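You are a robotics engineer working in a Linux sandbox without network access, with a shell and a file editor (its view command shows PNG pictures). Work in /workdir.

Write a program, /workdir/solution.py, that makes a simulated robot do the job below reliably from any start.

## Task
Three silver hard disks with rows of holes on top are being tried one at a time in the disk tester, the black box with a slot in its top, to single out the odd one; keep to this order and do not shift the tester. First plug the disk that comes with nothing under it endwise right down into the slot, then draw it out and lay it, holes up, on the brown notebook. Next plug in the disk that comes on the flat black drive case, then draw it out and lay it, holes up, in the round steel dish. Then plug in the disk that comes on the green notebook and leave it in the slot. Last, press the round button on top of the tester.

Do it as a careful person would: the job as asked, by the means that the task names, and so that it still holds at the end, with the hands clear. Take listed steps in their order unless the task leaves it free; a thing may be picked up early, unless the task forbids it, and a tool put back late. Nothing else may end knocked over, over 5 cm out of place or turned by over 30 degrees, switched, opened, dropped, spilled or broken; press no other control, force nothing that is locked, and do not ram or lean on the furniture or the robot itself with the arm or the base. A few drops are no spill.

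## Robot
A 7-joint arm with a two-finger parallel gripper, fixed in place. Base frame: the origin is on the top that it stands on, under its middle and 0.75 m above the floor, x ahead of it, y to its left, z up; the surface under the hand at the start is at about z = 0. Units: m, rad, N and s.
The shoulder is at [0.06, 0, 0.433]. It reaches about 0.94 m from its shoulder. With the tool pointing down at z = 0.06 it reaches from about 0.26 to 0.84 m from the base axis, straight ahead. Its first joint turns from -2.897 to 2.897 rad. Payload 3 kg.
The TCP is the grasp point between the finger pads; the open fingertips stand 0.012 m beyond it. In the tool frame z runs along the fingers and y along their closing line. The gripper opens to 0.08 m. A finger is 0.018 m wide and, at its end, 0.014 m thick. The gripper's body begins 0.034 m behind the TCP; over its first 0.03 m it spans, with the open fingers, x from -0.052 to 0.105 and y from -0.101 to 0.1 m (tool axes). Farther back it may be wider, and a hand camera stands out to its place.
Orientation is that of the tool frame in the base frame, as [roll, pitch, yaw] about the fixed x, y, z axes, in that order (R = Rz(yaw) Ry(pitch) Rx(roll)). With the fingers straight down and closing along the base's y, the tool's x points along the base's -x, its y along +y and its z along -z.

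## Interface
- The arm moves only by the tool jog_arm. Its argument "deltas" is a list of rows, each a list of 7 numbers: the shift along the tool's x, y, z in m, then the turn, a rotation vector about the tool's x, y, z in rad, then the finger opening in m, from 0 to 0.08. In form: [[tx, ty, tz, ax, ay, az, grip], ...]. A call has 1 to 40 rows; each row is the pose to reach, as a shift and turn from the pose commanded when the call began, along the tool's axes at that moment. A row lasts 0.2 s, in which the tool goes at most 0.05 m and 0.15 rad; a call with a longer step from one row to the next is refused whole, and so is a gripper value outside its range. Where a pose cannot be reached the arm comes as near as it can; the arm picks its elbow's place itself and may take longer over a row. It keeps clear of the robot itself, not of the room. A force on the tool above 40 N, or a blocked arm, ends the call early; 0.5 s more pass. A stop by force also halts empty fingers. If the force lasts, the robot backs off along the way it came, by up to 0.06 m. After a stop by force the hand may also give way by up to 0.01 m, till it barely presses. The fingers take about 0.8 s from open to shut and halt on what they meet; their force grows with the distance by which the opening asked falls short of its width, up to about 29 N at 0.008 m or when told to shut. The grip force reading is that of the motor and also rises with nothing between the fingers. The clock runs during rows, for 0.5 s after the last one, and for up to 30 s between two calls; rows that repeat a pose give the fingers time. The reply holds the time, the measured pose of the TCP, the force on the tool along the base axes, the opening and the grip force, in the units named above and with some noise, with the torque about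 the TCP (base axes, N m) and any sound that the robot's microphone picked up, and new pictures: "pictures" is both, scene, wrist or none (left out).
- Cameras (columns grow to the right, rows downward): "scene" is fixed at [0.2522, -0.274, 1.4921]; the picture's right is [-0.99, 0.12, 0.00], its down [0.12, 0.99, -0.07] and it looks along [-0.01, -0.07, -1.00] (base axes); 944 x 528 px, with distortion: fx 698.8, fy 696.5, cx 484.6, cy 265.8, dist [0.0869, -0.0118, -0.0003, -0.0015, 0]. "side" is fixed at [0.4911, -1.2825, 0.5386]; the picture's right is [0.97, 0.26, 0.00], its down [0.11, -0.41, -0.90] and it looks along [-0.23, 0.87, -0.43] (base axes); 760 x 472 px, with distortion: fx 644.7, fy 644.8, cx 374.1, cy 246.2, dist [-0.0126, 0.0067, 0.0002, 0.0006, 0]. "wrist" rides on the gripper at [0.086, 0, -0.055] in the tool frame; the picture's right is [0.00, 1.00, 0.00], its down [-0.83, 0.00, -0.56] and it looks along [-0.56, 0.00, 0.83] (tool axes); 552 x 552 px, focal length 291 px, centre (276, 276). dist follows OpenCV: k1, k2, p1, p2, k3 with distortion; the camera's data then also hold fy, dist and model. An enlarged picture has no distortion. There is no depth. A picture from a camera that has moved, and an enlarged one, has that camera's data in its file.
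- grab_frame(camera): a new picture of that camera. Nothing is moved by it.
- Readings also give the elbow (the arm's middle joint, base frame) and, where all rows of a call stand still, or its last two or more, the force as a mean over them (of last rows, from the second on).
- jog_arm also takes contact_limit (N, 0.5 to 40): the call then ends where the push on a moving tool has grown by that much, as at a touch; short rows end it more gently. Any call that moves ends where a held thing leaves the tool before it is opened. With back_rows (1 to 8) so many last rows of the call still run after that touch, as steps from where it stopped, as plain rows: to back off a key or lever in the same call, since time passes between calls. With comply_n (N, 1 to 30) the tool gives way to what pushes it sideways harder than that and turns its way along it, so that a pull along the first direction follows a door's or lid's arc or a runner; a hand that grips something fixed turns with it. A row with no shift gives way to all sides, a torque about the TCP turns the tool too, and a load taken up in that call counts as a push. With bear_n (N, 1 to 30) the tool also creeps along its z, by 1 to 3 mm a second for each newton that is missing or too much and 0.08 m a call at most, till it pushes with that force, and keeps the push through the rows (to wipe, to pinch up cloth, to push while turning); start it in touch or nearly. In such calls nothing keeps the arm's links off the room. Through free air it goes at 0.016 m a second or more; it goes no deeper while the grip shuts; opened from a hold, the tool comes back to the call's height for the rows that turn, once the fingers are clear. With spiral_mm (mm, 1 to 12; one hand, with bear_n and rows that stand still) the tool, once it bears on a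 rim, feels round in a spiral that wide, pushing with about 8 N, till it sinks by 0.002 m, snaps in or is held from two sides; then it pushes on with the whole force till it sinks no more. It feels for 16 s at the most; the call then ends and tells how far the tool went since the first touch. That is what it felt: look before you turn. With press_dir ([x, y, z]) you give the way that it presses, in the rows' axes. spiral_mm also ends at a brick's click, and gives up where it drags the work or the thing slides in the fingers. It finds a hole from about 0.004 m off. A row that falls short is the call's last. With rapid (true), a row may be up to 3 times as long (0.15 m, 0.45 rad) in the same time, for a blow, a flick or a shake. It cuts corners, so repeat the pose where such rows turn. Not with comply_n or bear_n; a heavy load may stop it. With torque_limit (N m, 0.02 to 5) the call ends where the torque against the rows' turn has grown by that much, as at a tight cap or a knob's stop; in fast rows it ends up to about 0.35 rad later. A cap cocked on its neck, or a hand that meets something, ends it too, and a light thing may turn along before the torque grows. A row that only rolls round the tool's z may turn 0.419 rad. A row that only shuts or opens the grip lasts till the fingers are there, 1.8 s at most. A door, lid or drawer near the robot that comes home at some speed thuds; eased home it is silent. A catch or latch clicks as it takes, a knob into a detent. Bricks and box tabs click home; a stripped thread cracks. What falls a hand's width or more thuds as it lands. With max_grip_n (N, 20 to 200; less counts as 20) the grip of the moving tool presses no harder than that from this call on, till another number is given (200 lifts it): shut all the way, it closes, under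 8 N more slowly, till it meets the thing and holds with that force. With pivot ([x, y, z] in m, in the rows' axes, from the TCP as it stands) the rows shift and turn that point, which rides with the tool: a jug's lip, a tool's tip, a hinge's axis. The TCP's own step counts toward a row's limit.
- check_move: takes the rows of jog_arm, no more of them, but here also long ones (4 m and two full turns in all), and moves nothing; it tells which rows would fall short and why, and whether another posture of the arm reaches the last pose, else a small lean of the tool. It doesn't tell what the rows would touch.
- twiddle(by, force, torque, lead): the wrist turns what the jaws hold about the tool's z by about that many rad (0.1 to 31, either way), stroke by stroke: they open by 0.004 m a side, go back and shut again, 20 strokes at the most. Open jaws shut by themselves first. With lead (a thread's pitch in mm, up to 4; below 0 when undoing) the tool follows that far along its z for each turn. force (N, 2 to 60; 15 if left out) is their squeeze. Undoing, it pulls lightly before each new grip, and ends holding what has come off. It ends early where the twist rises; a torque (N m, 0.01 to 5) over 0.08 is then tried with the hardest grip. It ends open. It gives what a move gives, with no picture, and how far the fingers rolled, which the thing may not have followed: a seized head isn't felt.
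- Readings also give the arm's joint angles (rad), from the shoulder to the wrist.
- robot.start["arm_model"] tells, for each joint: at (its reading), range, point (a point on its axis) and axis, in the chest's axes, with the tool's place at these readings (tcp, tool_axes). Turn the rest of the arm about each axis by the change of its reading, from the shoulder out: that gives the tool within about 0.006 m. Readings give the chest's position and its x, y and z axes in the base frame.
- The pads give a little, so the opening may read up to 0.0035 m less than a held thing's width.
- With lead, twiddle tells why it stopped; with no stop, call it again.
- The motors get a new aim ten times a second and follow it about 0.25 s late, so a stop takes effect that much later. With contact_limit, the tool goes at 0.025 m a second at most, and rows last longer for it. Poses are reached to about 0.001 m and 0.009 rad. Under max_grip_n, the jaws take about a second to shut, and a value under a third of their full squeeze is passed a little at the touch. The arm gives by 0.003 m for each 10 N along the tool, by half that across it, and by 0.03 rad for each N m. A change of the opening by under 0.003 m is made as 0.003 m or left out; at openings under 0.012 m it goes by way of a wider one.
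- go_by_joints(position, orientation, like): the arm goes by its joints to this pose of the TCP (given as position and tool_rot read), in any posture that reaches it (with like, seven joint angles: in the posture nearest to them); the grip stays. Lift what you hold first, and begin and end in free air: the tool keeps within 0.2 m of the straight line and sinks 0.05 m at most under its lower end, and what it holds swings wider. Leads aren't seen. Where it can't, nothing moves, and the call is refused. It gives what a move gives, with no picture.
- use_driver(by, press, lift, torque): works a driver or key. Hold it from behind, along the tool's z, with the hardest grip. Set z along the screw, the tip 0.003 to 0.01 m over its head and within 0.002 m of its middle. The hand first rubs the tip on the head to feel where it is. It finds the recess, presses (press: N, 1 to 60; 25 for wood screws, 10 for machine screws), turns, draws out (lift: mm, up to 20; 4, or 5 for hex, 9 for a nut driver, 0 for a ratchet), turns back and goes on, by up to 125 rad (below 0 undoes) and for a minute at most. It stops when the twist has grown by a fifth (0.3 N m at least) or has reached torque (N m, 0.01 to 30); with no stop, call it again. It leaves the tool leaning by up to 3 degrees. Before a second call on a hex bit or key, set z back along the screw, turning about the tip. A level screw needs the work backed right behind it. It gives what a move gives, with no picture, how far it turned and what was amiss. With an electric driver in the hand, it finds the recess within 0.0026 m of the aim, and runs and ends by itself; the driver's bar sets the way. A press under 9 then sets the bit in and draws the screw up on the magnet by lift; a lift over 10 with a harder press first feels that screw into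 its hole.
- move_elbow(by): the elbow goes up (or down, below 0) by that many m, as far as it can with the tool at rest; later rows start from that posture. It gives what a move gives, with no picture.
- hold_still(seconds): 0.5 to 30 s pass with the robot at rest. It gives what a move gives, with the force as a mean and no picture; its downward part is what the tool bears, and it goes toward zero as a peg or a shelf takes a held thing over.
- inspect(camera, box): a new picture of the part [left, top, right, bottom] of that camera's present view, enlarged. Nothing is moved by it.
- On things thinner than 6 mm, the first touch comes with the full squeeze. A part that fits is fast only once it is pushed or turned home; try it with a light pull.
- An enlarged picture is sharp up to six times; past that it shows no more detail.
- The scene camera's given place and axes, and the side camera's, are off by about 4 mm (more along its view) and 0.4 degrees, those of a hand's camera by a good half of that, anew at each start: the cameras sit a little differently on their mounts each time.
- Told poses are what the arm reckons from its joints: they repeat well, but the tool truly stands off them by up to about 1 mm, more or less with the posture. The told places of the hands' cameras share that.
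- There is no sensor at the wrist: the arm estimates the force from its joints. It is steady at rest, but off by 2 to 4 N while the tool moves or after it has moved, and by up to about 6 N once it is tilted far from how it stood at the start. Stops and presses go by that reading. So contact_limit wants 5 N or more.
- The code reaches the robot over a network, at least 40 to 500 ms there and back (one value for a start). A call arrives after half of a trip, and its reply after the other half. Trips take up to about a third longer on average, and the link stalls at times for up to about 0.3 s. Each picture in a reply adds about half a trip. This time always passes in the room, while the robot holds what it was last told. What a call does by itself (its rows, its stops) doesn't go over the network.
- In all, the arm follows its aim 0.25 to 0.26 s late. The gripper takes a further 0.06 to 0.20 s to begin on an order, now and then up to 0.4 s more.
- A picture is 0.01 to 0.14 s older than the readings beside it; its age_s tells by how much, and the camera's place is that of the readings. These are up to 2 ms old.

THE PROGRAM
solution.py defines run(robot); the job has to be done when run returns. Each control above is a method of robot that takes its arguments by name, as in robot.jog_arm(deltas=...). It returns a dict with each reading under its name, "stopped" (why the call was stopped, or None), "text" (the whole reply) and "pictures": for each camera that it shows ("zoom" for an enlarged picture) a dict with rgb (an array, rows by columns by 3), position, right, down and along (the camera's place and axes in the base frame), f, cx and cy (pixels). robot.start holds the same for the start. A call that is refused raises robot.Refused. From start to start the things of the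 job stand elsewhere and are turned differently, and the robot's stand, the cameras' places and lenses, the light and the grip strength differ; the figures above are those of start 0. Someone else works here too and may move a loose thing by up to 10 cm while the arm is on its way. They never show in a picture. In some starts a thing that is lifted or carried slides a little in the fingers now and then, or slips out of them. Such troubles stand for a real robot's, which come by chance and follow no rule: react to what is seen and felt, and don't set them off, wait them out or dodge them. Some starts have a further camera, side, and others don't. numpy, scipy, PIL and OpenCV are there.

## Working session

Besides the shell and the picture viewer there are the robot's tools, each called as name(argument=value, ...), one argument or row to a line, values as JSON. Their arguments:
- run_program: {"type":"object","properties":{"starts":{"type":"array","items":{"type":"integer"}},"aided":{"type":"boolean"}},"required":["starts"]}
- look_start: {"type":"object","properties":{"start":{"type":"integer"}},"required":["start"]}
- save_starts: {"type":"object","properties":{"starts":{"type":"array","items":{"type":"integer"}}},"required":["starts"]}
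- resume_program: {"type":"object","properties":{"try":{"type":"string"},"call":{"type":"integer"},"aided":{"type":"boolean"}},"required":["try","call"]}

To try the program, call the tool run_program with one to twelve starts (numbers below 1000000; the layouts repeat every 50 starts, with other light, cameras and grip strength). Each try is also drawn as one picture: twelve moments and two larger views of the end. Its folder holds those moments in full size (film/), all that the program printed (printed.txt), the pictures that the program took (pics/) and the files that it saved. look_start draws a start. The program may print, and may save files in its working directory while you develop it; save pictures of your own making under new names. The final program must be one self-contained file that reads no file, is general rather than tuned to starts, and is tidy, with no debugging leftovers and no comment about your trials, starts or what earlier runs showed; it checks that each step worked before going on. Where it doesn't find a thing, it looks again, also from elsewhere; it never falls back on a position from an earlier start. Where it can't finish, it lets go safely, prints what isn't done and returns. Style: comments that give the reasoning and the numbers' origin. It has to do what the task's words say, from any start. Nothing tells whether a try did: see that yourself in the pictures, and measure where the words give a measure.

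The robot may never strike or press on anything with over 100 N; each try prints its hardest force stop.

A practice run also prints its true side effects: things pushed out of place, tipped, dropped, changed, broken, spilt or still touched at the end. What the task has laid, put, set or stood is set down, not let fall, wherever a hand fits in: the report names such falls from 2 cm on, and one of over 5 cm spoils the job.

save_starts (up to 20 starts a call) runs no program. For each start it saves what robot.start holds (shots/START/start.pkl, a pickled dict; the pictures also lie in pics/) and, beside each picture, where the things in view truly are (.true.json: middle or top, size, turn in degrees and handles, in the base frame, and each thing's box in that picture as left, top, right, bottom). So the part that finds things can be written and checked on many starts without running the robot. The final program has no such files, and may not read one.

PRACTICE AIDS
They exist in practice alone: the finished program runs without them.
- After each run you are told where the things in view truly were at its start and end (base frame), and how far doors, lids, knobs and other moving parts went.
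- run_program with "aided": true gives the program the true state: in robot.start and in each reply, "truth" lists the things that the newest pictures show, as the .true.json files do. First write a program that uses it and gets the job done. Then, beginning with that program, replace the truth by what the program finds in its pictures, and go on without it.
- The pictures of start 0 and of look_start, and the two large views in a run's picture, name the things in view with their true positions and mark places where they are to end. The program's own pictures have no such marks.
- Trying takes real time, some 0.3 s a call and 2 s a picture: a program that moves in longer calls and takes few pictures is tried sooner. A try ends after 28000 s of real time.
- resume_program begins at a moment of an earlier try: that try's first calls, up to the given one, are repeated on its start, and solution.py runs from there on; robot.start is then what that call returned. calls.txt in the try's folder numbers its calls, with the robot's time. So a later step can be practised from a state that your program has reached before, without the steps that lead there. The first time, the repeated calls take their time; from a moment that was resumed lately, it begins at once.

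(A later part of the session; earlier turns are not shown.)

run_program(
  starts=[0,1,2,3,4,5],
  aided=true,
)

```text
start 0: the program ran to its end; ended at 359 s after 263 calls; force stops 0; side effects: none; picture: runs/017_start0/film.png
truly, at the start (base frame, m): spare disk middle [0.045, -0.3, 0.005], turned 0.0 degrees; disk tester bay top [0.53, -0.4, 0.02], turned -90.0 degrees; brown notebook middle [0.196, -0.181, 0.004], turned 32.0 degrees; spare disk middle [0.045, -0.45, 0.021], turned 0.0 degrees; steel parts dish middle [0.569, -0.628, 0.021], turned 39.0 degrees; spare disk middle [0.045, -0.62, 0.012], turned 0.0 degrees; test button middle [0.498, -0.435, 0.055], slid to -0.0 (shut 0.0, open 0.002); laptop battery middle [0.22, -0.55, 0.009], turned -85.0 degrees; brown notebook cover middle [0.196, -0.181, 0.008], turned to -0.0 degrees (shut 0.0, open 180.0); external drive middle [0.05, -0.45, 0.008], turned -90.0 degrees; disk tester middle [0.52, -0.4, 0.028], turned -90.0 degrees; sponge middle [0.67, -0.44, 0.339]; usb stick middle [0.62, -0.16, 0.328], turned -30.0 degrees; black power adapter middle [0.517, -0.2, 0.039], turned -90.0 degrees; paint brush middle [0.67, -0.3, 0.331], turned -4.0 degrees
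truly, at the end (base frame, m): spare disk middle [0.196, -0.183, 0.013], turned 90.0 degrees; disk tester bay top [0.53, -0.4, 0.02], turned -90.0 degrees; brown notebook middle [0.196, -0.181, 0.004], turned 32.0 degrees; spare disk middle [0.567, -0.628, 0.029], turned -30.0 degrees; steel parts dish middle [0.569, -0.628, 0.021], turned 39.0 degrees; spare disk middle [0.531, -0.402, 0.076], turned -177.0 degrees; test button middle [0.498, -0.435, 0.055], slid to -0.0 (shut 0.0, open 0.002); disk tester middle [0.52, -0.4, 0.028], turned -90.0 degrees; disk tester cord middle [0.551, -0.275, 0.031]; laptop battery middle [0.22, -0.55, 0.009], turned -85.0 degrees; black power adapter middle [0.517, -0.2, 0.039], turned -90.0 degrees; power strip middle [0.512, -0.2, 0.021], turned -90.0 degrees; power strip switch middle [0.604, -0.2, 0.045], turned to -12.0 degrees (shut -12.0, open 12.0); sponge middle [0.67, -0.44, 0.339]; small white plug middle [0.434, -0.131, 0.004], turned 64.0 degrees; brown notebook cover middle [0.196, -0.181, 0.008], turned to -0.0 degrees (shut 0.0, open 180.0)
truly, parts that move: test button slides from 0 (shut) to 2 (open) mm: -0 at the start, -0 to 1.3 on the way, -0 at the end; brown notebook cover turns from 0 (shut) to 180 (open) degrees: -0 at the start, -0 to -0 on the way, -0 at the end; speaker volume knob turns from 0 (shut) to 270 (open) degrees: 0 at the start, 0 to 0 on the way, 0 at the end; green notebook cover turns from 0 (shut) to 180 (open) degrees: -0 at the start, -0 to -0 on the way, -0 at the end; power strip switch turns from -12 (shut) to 12 (open) degrees: -12 at the start, -12 to -12 on the way, -12 at the end; bottom left parts cabinet drawer slides from 0 (shut) to 125 (open) mm: 0 at the start, 0 to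 0 on the way, 0 at the end; third left parts cabinet drawer slides from 0 (shut) to 125 (open) mm: 0 at the start, 0 to 0 on the way, 0 at the end; top blue drawer tower drawer slides from 0 (shut) to 304 (open) mm: 0 at the start, 0 to 0 on the way, 0 at the end
 49 prelay inhand err [ 0.2 -0.3  2.3] tilt 0 vs 0 o 0.0714 <<<<<
target moved [0. 0. 0.]
  snap 50 prelay2 inhand err [-0.   1.4  1.5] tilt 0 vs 0 o 0.0714
   >> 258.6 stopped in row 12: the force on the tool changed by as much as was asked; the commanded pose now lies on the row's line, as far along as the tool got 
lay p [ 0.5483 -0.617   0.0368] F [0.2 0.5 4.5] o 0.0714 q [-1.35  1.43  0.52  1.24 -0.72  0.05 -3.3 ]
  snap 51 laid 
plan 1.47 0.025 [-1.9   0.85  0.16  1.73  0.7   0.86  0.81]
  snap 52 over 
moved (np.float64(1.5218182408308987e-16), np.float64(0.0))
  snap 53 near 
  snap 54 held inhand err [ 0.8 -0.3 -1. ] tilt 0 vs 0 o 0.0714
yaws [inf 5.4 2.7 1.8 1.4]
plan 0.89 0.028 [-1.84  0.86  0.02  1.66  0.97  1.18 -2.48]
  snap 55 prestand inhand err [-1.1 -0.2 -1.5] tilt 90 vs 90 o 0.0714
   >> 297.0 stopped in row 8: the force on the tool changed by as much as was asked; the commanded pose now lies on the row's line, as far along as the tool got 
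stand p [ 0.0394 -0.6206  0.0839] F [ 2.5 -2.   5.8] o 0.0714 q [-1.84  0.98  0.03  1.59  0.98  1.15 -2.52]
  snap 56 down inhand err [-1.4 -0.1 -1.6] tilt 90 vs 90 o 0.0714
  snap 57 left 
plan 0.47 0.1 [-1.46  0.66 -0.    1.85 -0.69  0.82 -0.93]
  snap 58 pregrip 
  snap 59 near 
  snap 60 held2 inhand err [-1.2 -0.1 -0.9] tilt 90 vs 90 o 0.0715
  snap 61 held2z inhand err [-1.2 -0.1 -0.9] tilt 90 vs 90 o 0.0715
plan 1.92 0.023 [-1.89  1.14  0.98  2.07 -1.39  0.39 -3.17]
  snap 62 hover inhand err [ 1.  -0.1  0.1] tilt 90 vs 90 o 0.0715
  snap 63 hoverz inhand err [ 1.  -0.1  0.1] tilt 90 vs 90 o 0.0715
   >> 329.8 stopped in row 13: the force on the tool changed by as much as was asked; the commanded pose now lies on the row's line, as far along as the tool got 
in p [ 0.5281 -0.4009  0.1045] F [-0.6  1.7  4.1] o 0.0715 q [-1.75  1.19  0.87  1.96 -1.42  0.3  -3.13]
push p [ 0.5283 -0.401   0.1002] F [ 0.3  1.2 20.9] o 0.0715 q [-1.74  1.2   0.86  1.95 -1.42  0.3  -3.13]
ease p [ 0.5279 -0.401   0.1003] F [ 0.8  0.  -0.7] o 0.0715 q [-1.74  1.19  0.86  1.95 -1.42  0.3  -3.13]
  snap 64 plugged inhand err [1.  0.  0.1] tilt 90 vs 90 o 0.0715
  snap 65 free 
  snap 66 end 
  snap 67 button 
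   >> 352.5 stopped in row 12: the force on the tool changed by as much as was asked; the commanded pose now lies on the row's line, as far along as the tool got heard: click
press p [ 0.4985 -0.4352  0.069 ] F [-5.5  5.9 22.3] o 0.0 q [-1.83  1.33  0.83  1.89 -1.4   0.18 -3.32]
  snap 68 pressed 
  snap 69 after

start 1: the program ran to its end; ended at 312 s after 260 calls; force stops 0; side effects: none; picture: runs/017_start1/film.png
truly, at the start (base frame, m): spare disk middle [0.279, -0.216, 0.005], turned 45.0 degrees; disk tester bay top [0.693, 0.057, 0.02], turned -45.0 degrees; brown notebook middle [0.383, -0.063, 0.004], turned -12.0 degrees; spare disk middle [0.386, -0.322, 0.021], turned 45.0 degrees; steel parts dish middle [0.865, -0.07, 0.021], turned -32.0 degrees; spare disk middle [0.506, -0.442, 0.012], turned 45.0 degrees; test button middle [0.695, 0.009, 0.055], slid to -0.0 (shut 0.0, open 0.002); external drive middle [0.389, -0.318, 0.008], turned -45.0 degrees; brown notebook cover middle [0.384, -0.064, 0.008], turned to -0.0 degrees (shut 0.0, open 180.0); laptop battery middle [0.58, -0.268, 0.009], turned -40.0 degrees; green notebook cover middle [0.503, -0.46, 0.007], turned to -0.0 degrees (shut 0.0, open 180.0); green notebook middle [0.502, -0.459, 0.003], turned -45.0 degrees
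truly, at the end (base frame, m): spare disk middle [0.384, -0.063, 0.013], turned 135.0 degrees; disk tester bay top [0.693, 0.057, 0.02], turned -45.0 degrees; brown notebook middle [0.383, -0.063, 0.004], turned -12.0 degrees; spare disk middle [0.762, 0.208, 0.005], turned 115.0 degrees; steel parts dish middle [0.86, -0.07, 0.021], turned -32.0 degrees; spare disk middle [0.511, -0.431, 0.063], turned 105.0 degrees; test button middle [0.695, 0.009, 0.055], slid to -0.0 (shut 0.0, open 0.002); disk tester middle [0.686, 0.05, 0.028], turned -45.0 degrees; disk tester cord middle [0.619, 0.16, 0.031]; laptop battery middle [0.58, -0.268, 0.009], turned -40.0 degrees; brown notebook cover middle [0.384, -0.064, 0.008], turned to -0.0 degrees (shut 0.0, open 180.0); black power adapter middle [0.542, 0.189, 0.039], turned -45.0 degrees; power strip middle [0.539, 0.185, 0.021], turned -45.0 degrees; power strip switch middle [0.603, 0.25, 0.045], turned to -12.0 degrees (shut -12.0, open 12.0); sponge middle [0.82, 0.128, 0.339]; small white plug middle [0.435, 0.18, 0.004], turned 109.0 degrees
truly, parts that move: test button slides from 0 (shut) to 2 (open) mm: -0 at the start, -0 to 1.3 on the way, -0 at the end; brown notebook cover turns from 0 (shut) to 180 (open) degrees: -0 at the start, -0 to -0 on the way, -0 at the end; green notebook cover turns from 0 (shut) to 180 (open) degrees: -0 at the start, -0 to -0 on the way, -0 at the end; power strip switch turns from -12 (shut) to 12 (open) degrees: -12 at the start, -12 to -12 on the way, -12 at the end; bottom left parts cabinet drawer slides from 0 (shut) to 125 (open) mm: 0 at the start, 0 to 0 on the way, 0 at the end; top blue drawer tower drawer slides from 0 (shut) to 304 (open) mm: 0 at the start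, 0 to 0 on the way, 0 at the end
 0.49  1.62 -0.65  0.01 -3.22]
  snap 49 prelay inhand err [-295.1    5.6 -130.9] tilt 0 vs 0 o 0.0 <<<<<
target moved [0. 0. 0.]
  snap 50 prelay2 inhand err [-295.2  -25.6  -63. ] tilt 0 vs 0 o 0.0 <<<<<
   >> 222.8 stopped in row 15: the force on the tool changed by as much as was asked; the commanded pose now lies on the row's line, as far along as the tool got 
lay p [ 0.8429 -0.0757  0.0287] F [-0.4  2.1  3.4] o 0.0 q [-0.53  1.44  0.5   1.21 -0.71  0.05 -3.28]
  snap 51 laid 
plan 1.47 0.025 [-1.08  0.86  0.16  1.72  0.71  0.85  0.83]
  snap 52 over 
moved (np.float64(0.0006218854864862547), np.float64(0.0))
  snap 53 near 
  snap 54 held inhand err [-0.   0.1 -0.6] tilt 0 vs 0 o 0.0713
yaws [inf 5.6 2.7 1.8 1.4]
plan 0.9 0.028 [-1.03  0.86  0.03  1.65  0.99  1.16 -2.46]
  snap 55 prestand inhand err [-1.1 -1.  -3.9] tilt 94 vs 90 o 0.0713 <<<<<
   >> 257.4 stopped in row 8: the force on the tool changed by as much as was asked; the commanded pose now lies on the row's line, as far along as the tool got 
stand p [ 0.5023 -0.4463  0.083 ] F [1.3 2.7 0.6] o 0.0713 q [-1.04  0.99  0.05  1.57  0.98  1.14 -2.49]
  snap 56 down inhand err [-0.5 -0.9 -3.7] tilt 95 vs 90 o 0.0713 <<<<<
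  snap 57 left 
plan 0.47 0.1 [-0.66  0.69  0.02  1.8  -0.68  0.85 -0.92]
  snap 58 pregrip 
  snap 59 near 
   >> 271.6 stopped in row 5: the held thing left the tool; the commanded pose is now the measured one 
  snap 60 held2 inhand err [ 3.4 60.  -6.7] tilt 90 vs 90 o 0.0559 <<<<<
  snap 61 held2z inhand err [ 3.4 60.  -6.7] tilt 90 vs 90 o 0.0559 <<<<<
plan 1.81 0.023 [-0.92  1.    0.83  2.04 -1.11  0.23 -3.3 ]
  snap 62 hover inhand err [-57.5 115.2 176. ] tilt 0 vs 90 o 0.0 <<<<<
  snap 63 hoverz inhand err [-57.5 115.2 176. ] tilt 0 vs 90 o 0.0 <<<<<
in p [0.6914 0.0551 0.0958] F [2.  0.6 1.8] o 0.0 q [-0.79  1.1   0.72  1.92 -1.14  0.19 -3.27]
push p [0.6912 0.0549 0.0806] F [1.5 0.2 1.3] o 0.0 q [-0.76  1.13  0.7   1.89 -1.15  0.17 -3.26]
ease p [0.6911 0.0552 0.09  ] F [ 1.8  1.4 -1.4] o 0.0 q [-0.78  1.11  0.71  1.91 -1.14  0.18 -3.26]
  snap 64 plugged inhand err [-57.6  60.9 155.4] tilt 0 vs 90 o 0.0 <<<<<
  snap 65 free 
  snap 66 end 
  snap 67 button 
   >> 306.7 stopped in row 11: the force on the tool changed by as much as was asked; the commanded pose now lies on the row's line, as far along as the tool got heard: click
press p [0.6955 0.0098 0.0698] F [-2.5  1.7 14.1] o 0.0 q [-0.94  1.28  0.77  1.86 -1.22  0.12 -3.41]
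  snap 68 pressed 
  snap 69 after

start 2: the program ran to its end; ended at 313 s after 258 calls; force stops 0; side effects: none; picture: runs/017_start2/film.png
truly, at the start (base frame, m): spare disk middle [0.279, -0.216, 0.005], turned 45.0 degrees; disk tester bay top [0.693, 0.057, 0.02], turned -45.0 degrees; brown notebook middle [0.377, -0.067, 0.004], turned -54.0 degrees; spare disk middle [0.386, -0.322, 0.021], turned 45.0 degrees; steel parts dish middle [0.763, -0.153, 0.021], turned 95.0 degrees; spare disk middle [0.506, -0.442, 0.012], turned 45.0 degrees; test button middle [0.695, 0.009, 0.055], slid to -0.0 (shut 0.0, open 0.002); usb stick middle [0.587, 0.29, 0.328], turned 15.0 degrees; paint brush middle [0.721, 0.227, 0.331], turned 41.0 degrees; black power adapter middle [0.542, 0.189, 0.039], turned -45.0 degrees; speaker volume knob middle [0.448, 0.307, 0.222], turned to 0.0 degrees (shut 0.0, open 270.0); disk tester cord middle [0.619, 0.16, 0.031]; sponge middle [0.82, 0.128, 0.339]; usb stick middle [0.672, 0.318, 0.328], turned 55.0 degrees; disk tester middle [0.686, 0.05, 0.028], turned -45.0 degrees; power strip middle [0.539, 0.185, 0.021], turned -45.0 degrees
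truly, at the end (base frame, m): spare disk middle [0.379, -0.068, 0.013], turned 135.0 degrees; disk tester bay top [0.693, 0.057, 0.02], turned -45.0 degrees; brown notebook middle [0.377, -0.067, 0.004], turned -54.0 degrees; spare disk middle [0.761, -0.15, 0.027], turned -46.0 degrees; steel parts dish middle [0.763, -0.153, 0.021], turned 94.0 degrees; spare disk middle [0.695, 0.057, 0.076], turned -132.0 degrees; test button middle [0.695, 0.01, 0.055], slid to -0.0 (shut 0.0, open 0.002); disk tester middle [0.686, 0.05, 0.028], turned -45.0 degrees; disk tester cord middle [0.619, 0.16, 0.031]; laptop battery middle [0.58, -0.268, 0.009], turned -40.0 degrees; black power adapter middle [0.542, 0.189, 0.039], turned -45.0 degrees; brown notebook cover middle [0.378, -0.067, 0.008], turned to -0.0 degrees (shut 0.0, open 180.0); power strip middle [0.539, 0.185, 0.021], turned -45.0 degrees; power strip switch middle [0.603, 0.25, 0.045], turned to -12.0 degrees (shut -12.0, open 12.0); sponge middle [0.82, 0.128, 0.339]; small white plug middle [0.435, 0.18, 0.004], turned 109.0 degrees
truly, parts that move: test button slides from 0 (shut) to 2 (open) mm: -0 at the start, -0 to 1.3 on the way, -0 at the end; speaker volume knob turns from 0 (shut) to 270 (open) degrees: 0 at the start, 0 to 0 on the way, 0 at the end; brown notebook cover turns from 0 (shut) to 180 (open) degrees: -0 at the start, -0 to -0 on the way, -0 at the end; green notebook cover turns from 0 (shut) to 180 (open) degrees: -0 at the start, -0 to -0 on the way, -0 at the end; power strip switch turns from -12 (shut) to 12 (open) degrees: -12 at the start, -12 to -12 on the way, -12 at the end; spray bottle trigger turns from 0 (shut) to 20 (open) degrees: -0 at the start, -0 to -0 on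 the way, -0 at the end
 0.4  -1.13]
  snap 49 prelay inhand err [0.2 0.4 0.3] tilt 1 vs 0 o 0.0714
target moved [0. 0. 0.]
  snap 50 prelay2 inhand err [ 0.2 -0.1  0.4] tilt 1 vs 0 o 0.0714
   >> 228.8 stopped in row 11: the force on the tool changed by as much as was asked; the commanded pose now lies on the row's line, as far along as the tool got 
lay p [ 0.7468 -0.1359  0.0373] F [-0.8 -0.2  0.8] o 0.0714 q [-0.24  1.06  0.02  1.54 -1.68  0.34 -1.01]
  snap 51 laid 
plan 1.22 0.025 [-1.08  0.85  0.16  1.72  0.71  0.85  0.83]
  snap 52 over 
moved (np.float64(0.0006218854864862547), np.float64(0.0))
  snap 53 near 
  snap 54 held inhand err [0.3 0.1 0.1] tilt 0 vs 0 o 0.0714
yaws [inf 5.6 2.9 1.8 1.4]
plan 0.89 0.028 [-0.99  0.86 -0.02  1.65  1.02  1.18 -2.47]
  snap 55 prestand inhand err [-0.2 -0.2 -0. ] tilt 90 vs 90 o 0.0714
   >> 258.1 stopped in row 8: the force on the tool changed by as much as was asked; the commanded pose now lies on the row's line, as far along as the tool got 
stand p [ 0.5022 -0.4463  0.084 ] F [-3.3 -1.7  0.7] o 0.0714 q [-1.01  0.98  0.02  1.57  1.01  1.14 -2.5 ]
  snap 56 down inhand err [ 0.3  0.  -0.4] tilt 90 vs 90 o 0.0714
  snap 57 left 
plan 0.48 0.1 [-0.61  0.69 -0.04  1.81 -0.64  0.84 -0.94]
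  snap 58 pregrip 
  snap 59 near 
  snap 60 held2 inhand err [-0.1 -0.8  0.2] tilt 90 vs 90 o 0.0714
  snap 61 held2z inhand err [-0.1 -0.8  0.2] tilt 90 vs 90 o 0.0714
plan 1.81 0.023 [-0.92  1.    0.83  2.04 -1.12  0.24 -3.29]
  snap 62 hover inhand err [-0.5 -0.4  0.6] tilt 90 vs 90 o 0.0714
  snap 63 hoverz inhand err [-0.5 -0.4  0.6] tilt 90 vs 90 o 0.0714
   >> 286.6 stopped in row 13: the force on the tool changed by as much as was asked; the commanded pose now lies on the row's line, as far along as the tool got 
in p [0.6929 0.054  0.1044] F [-1.7 -0.5  2. ] o 0.0714 q [-0.8   1.09  0.74  1.92 -1.14  0.19 -3.27]
push p [0.6937 0.0548 0.0996] F [-5.7  0.9 24.5] o 0.0714 q [-0.8   1.1   0.73  1.91 -1.15  0.18 -3.27]
ease p [0.6931 0.0546 0.0996] F [ 0.  -0.5  5.3] o 0.0714 q [-0.79  1.1   0.73  1.92 -1.15  0.18 -3.26]
  snap 64 plugged inhand err [-0.4 -0.7 -0. ] tilt 90 vs 89 o 0.0714
  snap 65 free 
  snap 66 end 
  snap 67 button 
   >> 308.1 stopped in row 11: the force on the tool changed by as much as was asked; the commanded pose now lies on the row's line, as far along as the tool got heard: click
press p [0.6957 0.0101 0.0701] F [-5.2 -1.1 14.2] o 0.0 q [-0.93  1.27  0.76  1.86 -1.22  0.11 -3.4 ]
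  snap 68 pressed 
  snap 69 after

start 3: the program ran to its end; ended at 331 s after 252 calls; force stops 1, the hardest at 40 N; side effects: none; picture: runs/017_start3/film.png
truly, at the start (base frame, m): spare disk middle [0.279, -0.216, 0.005], turned 45.0 degrees; disk tester bay top [0.693, 0.057, 0.02], turned -45.0 degrees; brown notebook middle [0.302, -0.011, 0.004], turned -89.0 degrees; spare disk middle [0.385, -0.322, 0.021], turned 45.0 degrees; steel parts dish middle [0.643, -0.151, 0.021], turned -135.0 degrees; spare disk middle [0.506, -0.442, 0.012], turned 45.0 degrees; test button middle [0.695, 0.009, 0.055], slid to -0.0 (shut 0.0, open 0.002); external drive middle [0.389, -0.318, 0.008], turned -45.0 degrees; green notebook cover middle [0.502, -0.46, 0.007], turned to -0.0 degrees (shut 0.0, open 180.0); green notebook middle [0.502, -0.46, 0.003], turned -45.0 degrees; laptop battery middle [0.58, -0.268, 0.009], turned -40.0 degrees
truly, at the end (base frame, m): spare disk middle [0.262, -0.227, 0.005], turned 35.0 degrees; disk tester bay top [0.693, 0.057, 0.02], turned -45.0 degrees; brown notebook middle [0.298, -0.014, 0.004], turned -89.0 degrees; spare disk middle [0.74, 0.203, 0.005], turned 107.0 degrees; steel parts dish middle [0.644, -0.153, 0.021], turned -135.0 degrees; spare disk middle [0.695, 0.056, 0.076], turned -132.0 degrees; test button middle [0.695, 0.009, 0.055], slid to -0.0 (shut 0.0, open 0.002); disk tester middle [0.686, 0.049, 0.028], turned -45.0 degrees; disk tester cord middle [0.619, 0.16, 0.031]; laptop battery middle [0.58, -0.268, 0.009], turned -40.0 degrees; black power adapter middle [0.542, 0.189, 0.039], turned -45.0 degrees; power strip middle [0.539, 0.185, 0.021], turned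 -45.0 degrees; power strip switch middle [0.604, 0.25, 0.045], turned to -12.0 degrees (shut -12.0, open 12.0); sponge middle [0.82, 0.127, 0.339]; brown notebook cover middle [0.298, -0.015, 0.008], turned to -0.0 degrees (shut 0.0, open 180.0); paint brush middle [0.721, 0.226, 0.331], turned 41.0 degrees
truly, parts that move: test button slides from 0 (shut) to 2 (open) mm: -0 at the start, -0 to 1.3 on the way, -0 at the end; green notebook cover turns from 0 (shut) to 180 (open) degrees: -0 at the start, -0 to -0 on the way, -0 at the end; brown notebook cover turns from 0 (shut) to 180 (open) degrees: -0 at the start, -0 to -0 on the way, -0 at the end; power strip switch turns from -12 (shut) to 12 (open) degrees: -12 at the start, -12 to -12 on the way, -12 at the end
92  1.    0.83  2.04 -1.11  0.24 -3.29]
   >> 288.7 None stops so far: 1, the hardest at 40 N
   >> 290.5 None stops so far: 1, the hardest at 40 N
   >> 292.1 None stops so far: 1, the hardest at 40 N
   >> 293.6 None stops so far: 1, the hardest at 40 N
  snap 62 hover inhand err [-0.1  0.4  0.1] tilt 90 vs 90 o 0.0714
  snap 63 hoverz inhand err [0.6 0.4 0.9] tilt 90 vs 90 o 0.0714
   >> 296.0 None stops so far: 1, the hardest at 40 N
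   >> 297.1 None stops so far: 1, the hardest at 40 N
   >> 298.3 None stops so far: 1, the hardest at 40 N
   >> 301.5 stopped in row 12: the force on the tool changed by as much as was asked; the commanded pose now lies on the row's line, as far along as the tool got stops so far: 1, the hardest at 40 N
in p [0.6921 0.0548 0.1048] F [-1.9 -0.2  1.9] o 0.0714 q [-0.81  1.09  0.75  1.92 -1.15  0.21 -3.27]
   >> 302.6 None stops so far: 1, the hardest at 40 N
   >> 303.9 None stops so far: 1, the hardest at 40 N
   >> 305.2 None stops so far: 1, the hardest at 40 N
   >> 306.5 None stops so far: 1, the hardest at 40 N
   >> 307.6 None stops so far: 1, the hardest at 40 N
push p [0.6924 0.0541 0.1004] F [-4.3 -1.4 24.8] o 0.0714 q [-0.8   1.1   0.74  1.92 -1.15  0.2  -3.27]
   >> 308.8 None stops so far: 1, the hardest at 40 N
   >> 309.9 None stops so far: 1, the hardest at 40 N
   >> 311.0 None stops so far: 1, the hardest at 40 N
ease p [0.6921 0.054  0.1004] F [-0.2  0.3  5.8] o 0.0714 q [-0.8   1.1   0.74  1.92 -1.16  0.2  -3.27]
  snap 64 plugged inhand err [-0.1  0.1  1.3] tilt 90 vs 90 o 0.0714
   >> 313.8 None stops so far: 1, the hardest at 40 N
  snap 65 free 
   >> 315.5 None stops so far: 1, the hardest at 40 N
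   >> 317.0 None stops so far: 1, the hardest at 40 N
  snap 66 end 
   >> 319.4 None stops so far: 1, the hardest at 40 N
   >> 320.9 None stops so far: 1, the hardest at 40 N
  snap 67 button 
   >> 322.5 None stops so far: 1, the hardest at 40 N
   >> 325.1 stopped in row 9: the force on the tool changed by as much as was asked; the commanded pose now lies on the row's line, as far along as the tool got heard: click | stops so far: 1, the hardest at 40 N
   >> 326.2 None stops so far: 1, the hardest at 40 N
   >> 327.3 None stops so far: 1, the hardest at 40 N
press p [0.6952 0.01   0.0702] F [-2.3  1.4 13.3] o 0.0 q [-0.92  1.25  0.75  1.86 -1.19  0.1  -3.41]
  snap 68 pressed 
   >> 328.9 None stops so far: 1, the hardest at 40 N
   >> 330.6 None stops so far: 1, the hardest at 40 N
  snap 69 after

start 4: the program crashed; ended at 14 s after 12 calls; force stops 0; side effects: none; picture: runs/017_start4/film.png
truly, at the start (base frame, m): spare disk middle [0.279, -0.216, 0.005], turned 45.0 degrees; disk tester bay top [0.693, 0.057, 0.02], turned -45.0 degrees; brown notebook middle [0.29, -0.02, 0.004], turned 108.0 degrees; spare disk middle [0.386, -0.322, 0.021], turned 45.0 degrees; steel parts dish middle [0.815, -0.192, 0.021], turned 43.0 degrees; spare disk middle [0.506, -0.442, 0.012], turned 45.0 degrees; test button middle [0.695, 0.009, 0.055], slid to -0.0 (shut 0.0, open 0.002); external drive middle [0.389, -0.318, 0.008], turned -45.0 degrees; green notebook cover middle [0.503, -0.46, 0.007], turned to -0.0 degrees (shut 0.0, open 180.0); green notebook middle [0.502, -0.459, 0.003], turned -45.0 degrees; laptop battery middle [0.58, -0.268, 0.009], turned -40.0 degrees; brown notebook cover middle [0.29, -0.019, 0.008],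 turned to -0.0 degrees (shut 0.0, open 180.0)
truly, at the end (base frame, m): spare disk middle [0.3, -0.239, 0.005], turned 59.0 degrees; disk tester bay top [0.693, 0.057, 0.02], turned -45.0 degrees; brown notebook middle [0.29, -0.02, 0.004], turned 108.0 degrees; spare disk middle [0.386, -0.322, 0.021], turned 45.0 degrees; steel parts dish middle [0.815, -0.192, 0.021], turned 43.0 degrees; spare disk middle [0.506, -0.442, 0.012], turned 45.0 degrees; test button middle [0.695, 0.009, 0.055], slid to -0.0 (shut 0.0, open 0.002); external drive middle [0.389, -0.318, 0.008], turned -45.0 degrees; brown notebook cover middle [0.29, -0.019, 0.008], turned to -0.0 degrees (shut 0.0, open 180.0); laptop battery middle [0.58, -0.268, 0.009], turned -40.0 degrees; green notebook cover middle [0.503, -0.46, 0.007], turned to -0.0 degrees (shut 0.0, open 180.0); green notebook middle [0.502, -0.459, 0.003], turned -45.0 degrees
truly, parts that move: test button slides from 0 (shut) to 2 (open) mm: -0 at the start, -0 to -0 on the way, -0 at the end; green notebook cover turns from 0 (shut) to 180 (open) degrees: -0 at the start, -0 to -0 on the way, -0 at the end; brown notebook cover turns from 0 (shut) to 180 (open) degrees: -0 at the start, -0 to -0 on the way, -0 at the end
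  snap 1 scene 
plan 1.61 0.018 [-1.06  0.4   0.04  2.68  1.24  0.65  0.11]
  snap 2 over 
moved (np.float64(0.0008371712106582952), np.float64(0.0))
  snap 3 near 
  snap 4 held inhand err [-0.6  0.8  0.3] tilt 0 vs 0 o 0.0715
yaws [3.7 3.3 3.6 4.2 3.2]
plan 1.55 0.021 [-1.15  0.39 -0.    2.65  1.13  0.97 -3.02]
   >> 14.0 the held thing left the tool; the commanded pose is now the measured one stopped: the held thing left the tool; the commanded pose is now the measured one
Traceback (most recent call last):
  File "solution.py", line 371, in run
    regrip(stand(S0,GF,GP),GP); plug()
           ~~~~~^^^^^^^^^^
  File "solution.py", line 343, in stand
    travel([raised(S@G,0.05),S@G]); snap('prestand'); a.move(raised(S@G,0.008)); a.lift(-0.014,0.002,6); say('stand'); snap('down')
    ~~~~~~^^^^^^^^^^^^^^^^^^^^^^^^
  File "solution.py", line 328, in travel
    a.swing(q,Ts[0],obs+slab+more,FINGERS if held[0] is None else apply(inv(held[0]),DISK))
    ~~~~~~~^^^^^^^^^^^^^^^^^^^^^^^^^^^^^^^^^^^^^^^^^^^^^^^^^^^^^^^^^^^^^^^^^^^^^^^^^^^^^^^^
  File "solution.py", line 281, in swing
    raise Trouble("the arm was stopped on its way")
<run_path>.Trouble: the arm was stopped on its way

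start 5: the program ran to its end; ended at 295 s after 259 calls; force stops 0; side effects: none; picture: runs/017_start5/film.png
truly, at the start (base frame, m): spare disk middle [0.279, -0.216, 0.005], turned 45.0 degrees; disk tester bay top [0.693, 0.057, 0.02], turned -45.0 degrees; brown notebook middle [0.415, -0.034, 0.004], turned -140.0 degrees; spare disk middle [0.386, -0.322, 0.021], turned 45.0 degrees; steel parts dish middle [0.858, -0.089, 0.021], turned -107.0 degrees; spare disk middle [0.506, -0.442, 0.012], turned 45.0 degrees; test button middle [0.695, 0.009, 0.055], slid to -0.0 (shut 0.0, open 0.002); external drive middle [0.389, -0.318, 0.008], turned -45.0 degrees; laptop battery middle [0.58, -0.268, 0.009], turned -40.0 degrees; brown notebook cover middle [0.415, -0.035, 0.008], turned to -0.0 degrees (shut 0.0, open 180.0); green notebook cover middle [0.503, -0.46, 0.007], turned to -0.0 degrees (shut 0.0, open 180.0); green notebook middle [0.502, -0.459, 0.003], turned -45.0 degrees; disk tester middle [0.686, 0.05, 0.028], turned -45.0 degrees
truly, at the end (base frame, m): spare disk middle [0.417, -0.035, 0.013], turned 135.0 degrees; disk tester bay top [0.694, 0.057, 0.02], turned -45.0 degrees; brown notebook middle [0.415, -0.034, 0.004], turned -140.0 degrees; spare disk middle [0.856, -0.087, 0.027], turned -16.0 degrees; steel parts dish middle [0.858, -0.089, 0.021], turned -108.0 degrees; spare disk middle [0.695, 0.057, 0.076], turned -132.0 degrees; test button middle [0.695, 0.01, 0.055], slid to -0.0 (shut 0.0, open 0.002); disk tester middle [0.686, 0.05, 0.028], turned -45.0 degrees; disk tester cord middle [0.62, 0.16, 0.031]; brown notebook cover middle [0.415, -0.035, 0.008], turned to -0.0 degrees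 (shut 0.0, open 180.0); laptop battery middle [0.58, -0.268, 0.009], turned -40.0 degrees; black power adapter middle [0.542, 0.189, 0.039], turned -45.0 degrees; power strip middle [0.539, 0.185, 0.021], turned -45.0 degrees; power strip switch middle [0.603, 0.25, 0.045], turned to -12.0 degrees (shut -12.0, open 12.0); sponge middle [0.82, 0.128, 0.339]; small white plug middle [0.435, 0.18, 0.004], turned 109.0 degrees
truly, parts that move: test button slides from 0 (shut) to 2 (open) mm: -0 at the start, -0 to 1.3 on the way, -0 at the end; brown notebook cover turns from 0 (shut) to 180 (open) degrees: -0 at the start, -0 to -0 on the way, -0 at the end; green notebook cover turns from 0 (shut) to 180 (open) degrees: -0 at the start, -0 to -0 on the way, -0 at the end; power strip switch turns from -12 (shut) to 12 (open) degrees: -12 at the start, -12 to -12 on the way, -12 at the end; bottom left parts cabinet drawer slides from 0 (shut) to 125 (open) mm: 0 at the start, 0 to 0 on the way, 0 at the end
0.13 -3.01]
  snap 49 prelay inhand err [-0.2 -0.   0.8] tilt 1 vs 0 o 0.0712
target moved [0. 0. 0.]
  snap 50 prelay2 inhand err [-0.6  0.   1.4] tilt 1 vs 0 o 0.0712
   >> 211.3 stopped in row 11: the force on the tool changed by as much as was asked; the commanded pose now lies on the row's line, as far along as the tool got 
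lay p [ 0.8365 -0.0823  0.0364] F [0.8 0.4 0. ] o 0.0712 q [ 0.05  1.3  -0.19  1.35  0.08 -0.12 -2.91]
  snap 51 laid 
plan 1.4 0.025 [-1.08  0.85  0.16  1.72  0.71  0.85  0.83]
  snap 52 over 
moved (np.float64(0.0006218854864862547), np.float64(0.0))
  snap 53 near 
  snap 54 held inhand err [-0.  -0.9 -0.4] tilt 0 vs 0 o 0.0712
yaws [inf 5.6 2.7 1.8 1.4]
plan 0.9 0.028 [-1.03  0.86  0.03  1.65  0.99  1.16 -2.46]
  snap 55 prestand inhand err [ 0.2 -0.8  0. ] tilt 90 vs 90 o 0.0712
   >> 243.0 stopped in row 7: the force on the tool changed by as much as was asked; the commanded pose now lies on the row's line, as far along as the tool got 
stand p [ 0.502  -0.4453  0.084 ] F [-0.1 -2.2  1.2] o 0.0712 q [-1.04  0.98  0.05  1.58  0.99  1.13 -2.49]
  snap 56 down inhand err [-0.5  0.   0.3] tilt 90 vs 90 o 0.0712
  snap 57 left 
plan 0.48 0.1 [-0.66  0.69  0.02  1.8  -0.68  0.86 -0.92]
  snap 58 pregrip 
  snap 59 near 
  snap 60 held2 inhand err [-0.8 -0.4 -0.5] tilt 90 vs 90 o 0.0716
  snap 61 held2z inhand err [-0.8 -0.4 -0.5] tilt 90 vs 90 o 0.0716
plan 1.81 0.023 [-0.92  1.    0.83  2.04 -1.11  0.23 -3.3 ]
  snap 62 hover inhand err [ 0.4 -0.3 -0.4] tilt 90 vs 90 o 0.0716
  snap 63 hoverz inhand err [-0.3  0.7 -1.1] tilt 90 vs 90 o 0.0716
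   >> 269.9 stopped in row 13: the force on the tool changed by as much as was asked; the commanded pose now lies on the row's line, as far along as the tool got 
in p [0.693  0.0552 0.1042] F [-0.3 -1.9  2.1] o 0.0716 q [-0.8   1.09  0.73  1.92 -1.16  0.18 -3.26]
push p [0.6933 0.0547 0.0999] F [-1.8 -3.  24.6] o 0.0716 q [-0.8   1.1   0.73  1.92 -1.15  0.18 -3.27]
ease p [0.693  0.0551 0.1001] F [ 2.3 -3.   5.3] o 0.0716 q [-0.79  1.1   0.73  1.92 -1.16  0.18 -3.26]
  snap 64 plugged inhand err [-0.1 -0.2 -0.4] tilt 90 vs 89 o 0.0716
  snap 65 free 
  snap 66 end 
  snap 67 button 
   >> 290.2 stopped in row 10: the force on the tool changed by as much as was asked; the commanded pose now lies on the row's line, as far along as the tool got heard: click
press p [0.6954 0.0097 0.0701] F [-3.5 -3.  13.6] o 0.0 q [-0.93  1.26  0.75  1.86 -1.22  0.1  -3.4 ]
  snap 68 pressed 
  snap 69 after
```

```bash
cd /workdir; for s in 0 1 2 3 5; do echo == $s; grep -v 'None stops so far' runs/017_start$s/printed.txt | grep -e '<<<' -e 'left the tool' -e heard -e 'force on the tool exceed' -e 'moved (np.float64(0.0[0-9][1-9]' -B0 | grep -v click | awk '!/ o 0.0 <<</' | cut -c1-150 | head -12; done; echo; sed -n '/snap 28 /,/snap 41 /p' runs/017_start1/printed.txt | cut -c1-130 | head -40
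```

```text
== 0
  snap 41 out inhand err [ 0.6 -2.3  2.6] tilt 91 vs 90 o 0.0716 <<<<<
--
  snap 49 prelay inhand err [ 0.2 -0.3  2.3] tilt 0 vs 0 o 0.0714 <<<<<
--
== 1
  snap 6 down inhand err [-0.6  2.8 -0.5] tilt 90 vs 90 o 0.0713 <<<<<
--
  snap 30 prestand inhand err [-0.9 -1.  -3.4] tilt 94 vs 90 o 0.0713 <<<<<
--
  snap 31 down inhand err [ 0.1 -0.7 -3.4] tilt 95 vs 90 o 0.0713 <<<<<
--
  snap 35 held2 inhand err [-0.6 -0.7 -7.4] tilt 90 vs 90 o 0.0715 <<<<<
  snap 36 held2z inhand err [-0.6 -0.7 -7.4] tilt 90 vs 90 o 0.0715 <<<<<
--
  snap 37 hover inhand err [ 0.8 -0.2 -6.4] tilt 90 vs 90 o 0.0715 <<<<<
  snap 38 hoverz inhand err [ 0.1 -0.2 -7.1] tilt 90 vs 90 o 0.0715 <<<<<
--
== 2
  snap 16 out inhand err [ 0.3 -2.3  1.2] tilt 89 vs 90 o 0.0714 <<<<<
--
  snap 17 prestand inhand err [ 0.6 -2.3  1.1] tilt 90 vs 90 o 0.0714 <<<<<
--
  snap 22 held2 inhand err [-0.7 -0.1  2.3] tilt 90 vs 90 o 0.0714 <<<<<
  snap 23 held2z inhand err [-0.7 -0.1  2.3] tilt 90 vs 90 o 0.0714 <<<<<
--
  snap 25 prelay2 inhand err [-0.1 -0.   2.7] tilt 1 vs 0 o 0.0714 <<<<<
--
  snap 41 out inhand err [ 0.  -2.2  1.2] tilt 90 vs 90 o 0.0714 <<<<<
--
  snap 43 down inhand err [-0.1 -2.4  0.7] tilt 90 vs 90 o 0.0714 <<<<<
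== 3
  snap 5 prestand inhand err [ 0.2  0.1 -3.3] tilt 98 vs 90 o 0.0714 <<<<<
--
  snap 6 down inhand err [-0.2  0.6 -2.9] tilt 98 vs 90 o 0.0714 <<<<<
--
--
--
--
--
--
--
--
--
== 5
  snap 17 prestand inhand err [ 0.5 -2.   2.6] tilt 90 vs 90 o 0.0716 <<<<<
--
  snap 18 down inhand err [ 0.1 -1.8  2.6] tilt 90 vs 90 o 0.0716 <<<<<
--
  snap 41 out inhand err [-0.1 -2.8  1.7] tilt 90 vs 90 o 0.0716 <<<<<
--
  snap 42 prestand inhand err [ 0.4 -2.9  1.7] tilt 90 vs 90 o 0.0716 <<<<<
--
  snap 43 down inhand err [ 0.  -2.3  1.9] tilt 90 vs 90 o 0.0716 <<<<<
--

  snap 28 near 
  snap 29 held inhand err [ 0.3  0.8 -0.1] tilt 0 vs 0 o 0.0713
yaws [2.3 2.3 3.1 1.7 1.3]
plan 0.71 0.037 [-1.15  0.53  0.09  2.27  1.04  1.02 -2.73]
  snap 30 prestand inhand err [-0.9 -1.  -3.4] tilt 94 vs 90 o 0.0713 <<<<<
   >> 136.1 stopped in row 7: the force on the tool changed by as much as was asked; the commanded pose now lies on the row's line
stand p [ 0.3819 -0.3262  0.0923] F [1.9 1.4 1.3] o 0.0713 q [-1.15  0.67  0.1   2.2   1.07  0.98 -2.8 ]
  snap 31 down inhand err [ 0.1 -0.7 -3.4] tilt 95 vs 90 o 0.0713 <<<<<
  snap 32 left 
plan 0.59 0.109 [-0.58  0.33 -0.04  2.41 -0.82  0.67 -0.69]
  snap 33 pregrip 
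  snap 34 near 
  snap 35 held2 inhand err [-0.6 -0.7 -7.4] tilt 90 vs 90 o 0.0715 <<<<<
  snap 36 held2z inhand err [-0.6 -0.7 -7.4] tilt 90 vs 90 o 0.0715 <<<<<
plan 1.87 0.023 [-0.92  1.    0.83  2.04 -1.11  0.23 -3.3 ]
  snap 37 hover inhand err [ 0.8 -0.2 -6.4] tilt 90 vs 90 o 0.0715 <<<<<
  snap 38 hoverz inhand err [ 0.1 -0.2 -7.1] tilt 90 vs 90 o 0.0715 <<<<<
   >> 164.5 stopped in row 4: the force on the tool changed by as much as was asked; the commanded pose now lies on the row's line
in p [0.6904 0.0551 0.1348] F [ 0.3  0.5 -0.2] o 0.0715 q [-0.86  1.04  0.81  1.98 -1.1   0.24 -3.29]
push p [0.6911 0.0555 0.1345] F [-1.1  1.8 23.3] o 0.0715 q [-0.86  1.04  0.81  1.97 -1.11  0.23 -3.28]
ease p [0.6907 0.0551 0.1346] F [2.9 2.6 6.3] o 0.0715 q [-0.86  1.04  0.8   1.98 -1.12  0.22 -3.28]
  snap 39 plugged inhand err [ 0.4 -0.8 -7.3] tilt 91 vs 89 o 0.0715 <<<<<
  snap 40 free 
  snap 41 out inhand err [-56.7 116.4 235.8] tilt 0 vs 90 o 0.0 <<<<<
```

```bash
cd /workdir; grep -v 'None stops so far' runs/017_start3/printed.txt | cut -c1-150 | head -32; python3 - <<'EOF'
import pickle,glob
d=pickle.load(open(glob.glob('/workdir/runs/017_start3/04*')[0],'rb')); print(d['pic'].keys())
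EOF
```

```text
  snap 1 scene 
plan 1.63 0.018 [-1.06  0.4   0.04  2.68  1.24  0.65  0.11]
  snap 2 over 
moved (np.float64(0.0008371712106582952), np.float64(0.0))
  snap 3 near 
  snap 4 held inhand err [ 0.5  0.3 -0.1] tilt 0 vs 0 o 0.0714
yaws [3.7 3.3 3.6 4.2 3.2]
plan 1.55 0.021 [-1.16  0.39 -0.    2.65  1.13  0.97 -3.02]
  snap 5 prestand inhand err [ 0.2  0.1 -3.3] tilt 98 vs 90 o 0.0714 <<<<<
   >> 25.9 stopped in row 6: the force on the tool changed by as much as was asked; the commanded pose now lies on the row's line, as far along as the
stand p [ 0.2751 -0.2197  0.0776] F [-0.4  0.9  0.7] o 0.0714 q [-1.17  0.57  0.02  2.56  1.19  0.92 -3.12]
  snap 6 down inhand err [-0.2  0.6 -2.9] tilt 98 vs 90 o 0.0714 <<<<<
  snap 7 left 
plan 1.94 0.055 [-0.6   0.13  0.01  2.81 -1.05  0.56 -0.38]
  snap 8 pregrip 
  snap 9 near 
  snap 10 held2 inhand err [  3.2 111.2  25.4] tilt 180 vs 90 o 0.0 <<<<<
  snap 11 held2z inhand err [  3.2 111.2  25.4] tilt 180 vs 90 o 0.0 <<<<<
plan 1.96 0.023 [-0.94  1.02  0.85  2.03 -1.15  0.26 -3.27]
  snap 12 hover inhand err [  49.2   98.7 -466.1] tilt 0 vs 90 o 0.0 <<<<<
  snap 13 hoverz inhand err [  49.2   98.7 -466.1] tilt 0 vs 90 o 0.0 <<<<<
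in p [0.6911 0.055  0.0965] F [-0.4  0.9  0.9] o 0.0 q [-0.83  1.14  0.77  1.91 -1.23  0.23 -3.22]
push p [0.6915 0.0548 0.0816] F [-1.7  1.6  1.3] o 0.0 q [-0.81  1.16  0.74  1.88 -1.24  0.21 -3.22]
ease p [0.6917 0.0548 0.0902] F [-1.2  0.8  0. ] o 0.0 q [-0.82  1.15  0.76  1.89 -1.23  0.22 -3.22]
  snap 14 plugged inhand err [  49.2   44.2 -486.3] tilt 0 vs 90 o 0.0 <<<<<
  snap 15 free 
  snap 16 out inhand err [  53.8   98.5 -406.4] tilt 0 vs 90 o 0.0 <<<<<
yaws [4.  2.6 3.8 4.1 3.3]
plan 1.1 0.055 [-2.12  0.71  0.69  2.63 -2.31 -0.07 -2.64]
  snap 17 prestand inhand err [  8.5 101.4 -23.7] tilt 180 vs 90 o 0.0 <<<<<
stand p [ 0.2805 -0.2119  0.0741] F [0.  0.6 0.8] o 0.0 q [-2.11  0.93  0.62  2.53 -2.44  0.04 -2.62]
  snap 18 down inhand err [ 10.   44.6 -25. ] tilt 180 vs 90 o 0.0 <<<<<
dict_keys(['position', 'right', 'down', 'along', 'f', 'cx', 'cy', 'age_s', 'rgb'])
```

```bash
cd /workdir; cat > dev/data.py <<'EOF'
import pickle,glob,cv2,numpy as np
def load(f):
    d=pickle.load(open(f,'rb')); p=d['pic']
    if p['rgb'].ndim<3 or p['rgb'].shape[-1]!=3: p['rgb']=cv2.imdecode(p['rgb'],1)
    d['file']=f; return d
def find(run,tag): return sorted(glob.glob(f'/workdir/runs/{run}/*_{tag}.pkl'))
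def sheet(ims,cols,out='/tmp/m.png',size=None):
    if size: ims=[cv2.resize(i,size,interpolation=cv2.INTER_AREA) for i in ims]
    h=max(i.shape[0] for i in ims); w=max(i.shape[1] for i in ims); rows=-(-len(ims)//cols); S=np.zeros((rows*h,cols*w,3),np.uint8)
    for k,i in enumerate(ims): S[k//cols*h:k//cols*h+i.shape[0],k%cols*w:k%cols*w+i.shape[1]]=i
    cv2.imwrite(out,S[...,::-1])
EOF
python3 - <<'EOF'
import sys; sys.path.insert(0,'/workdir/dev'); from data import *
ims=[]
for s in (0,1,2,5):
    for f in find(f'017_start{s}','hoverz')[:2]+find(f'017_start{s}','held2z')[:1]: ims.append(load(f)['pic']['rgb'])
sheet(ims,4,size=(420,420))
EOF
```

```text
(no output)
```

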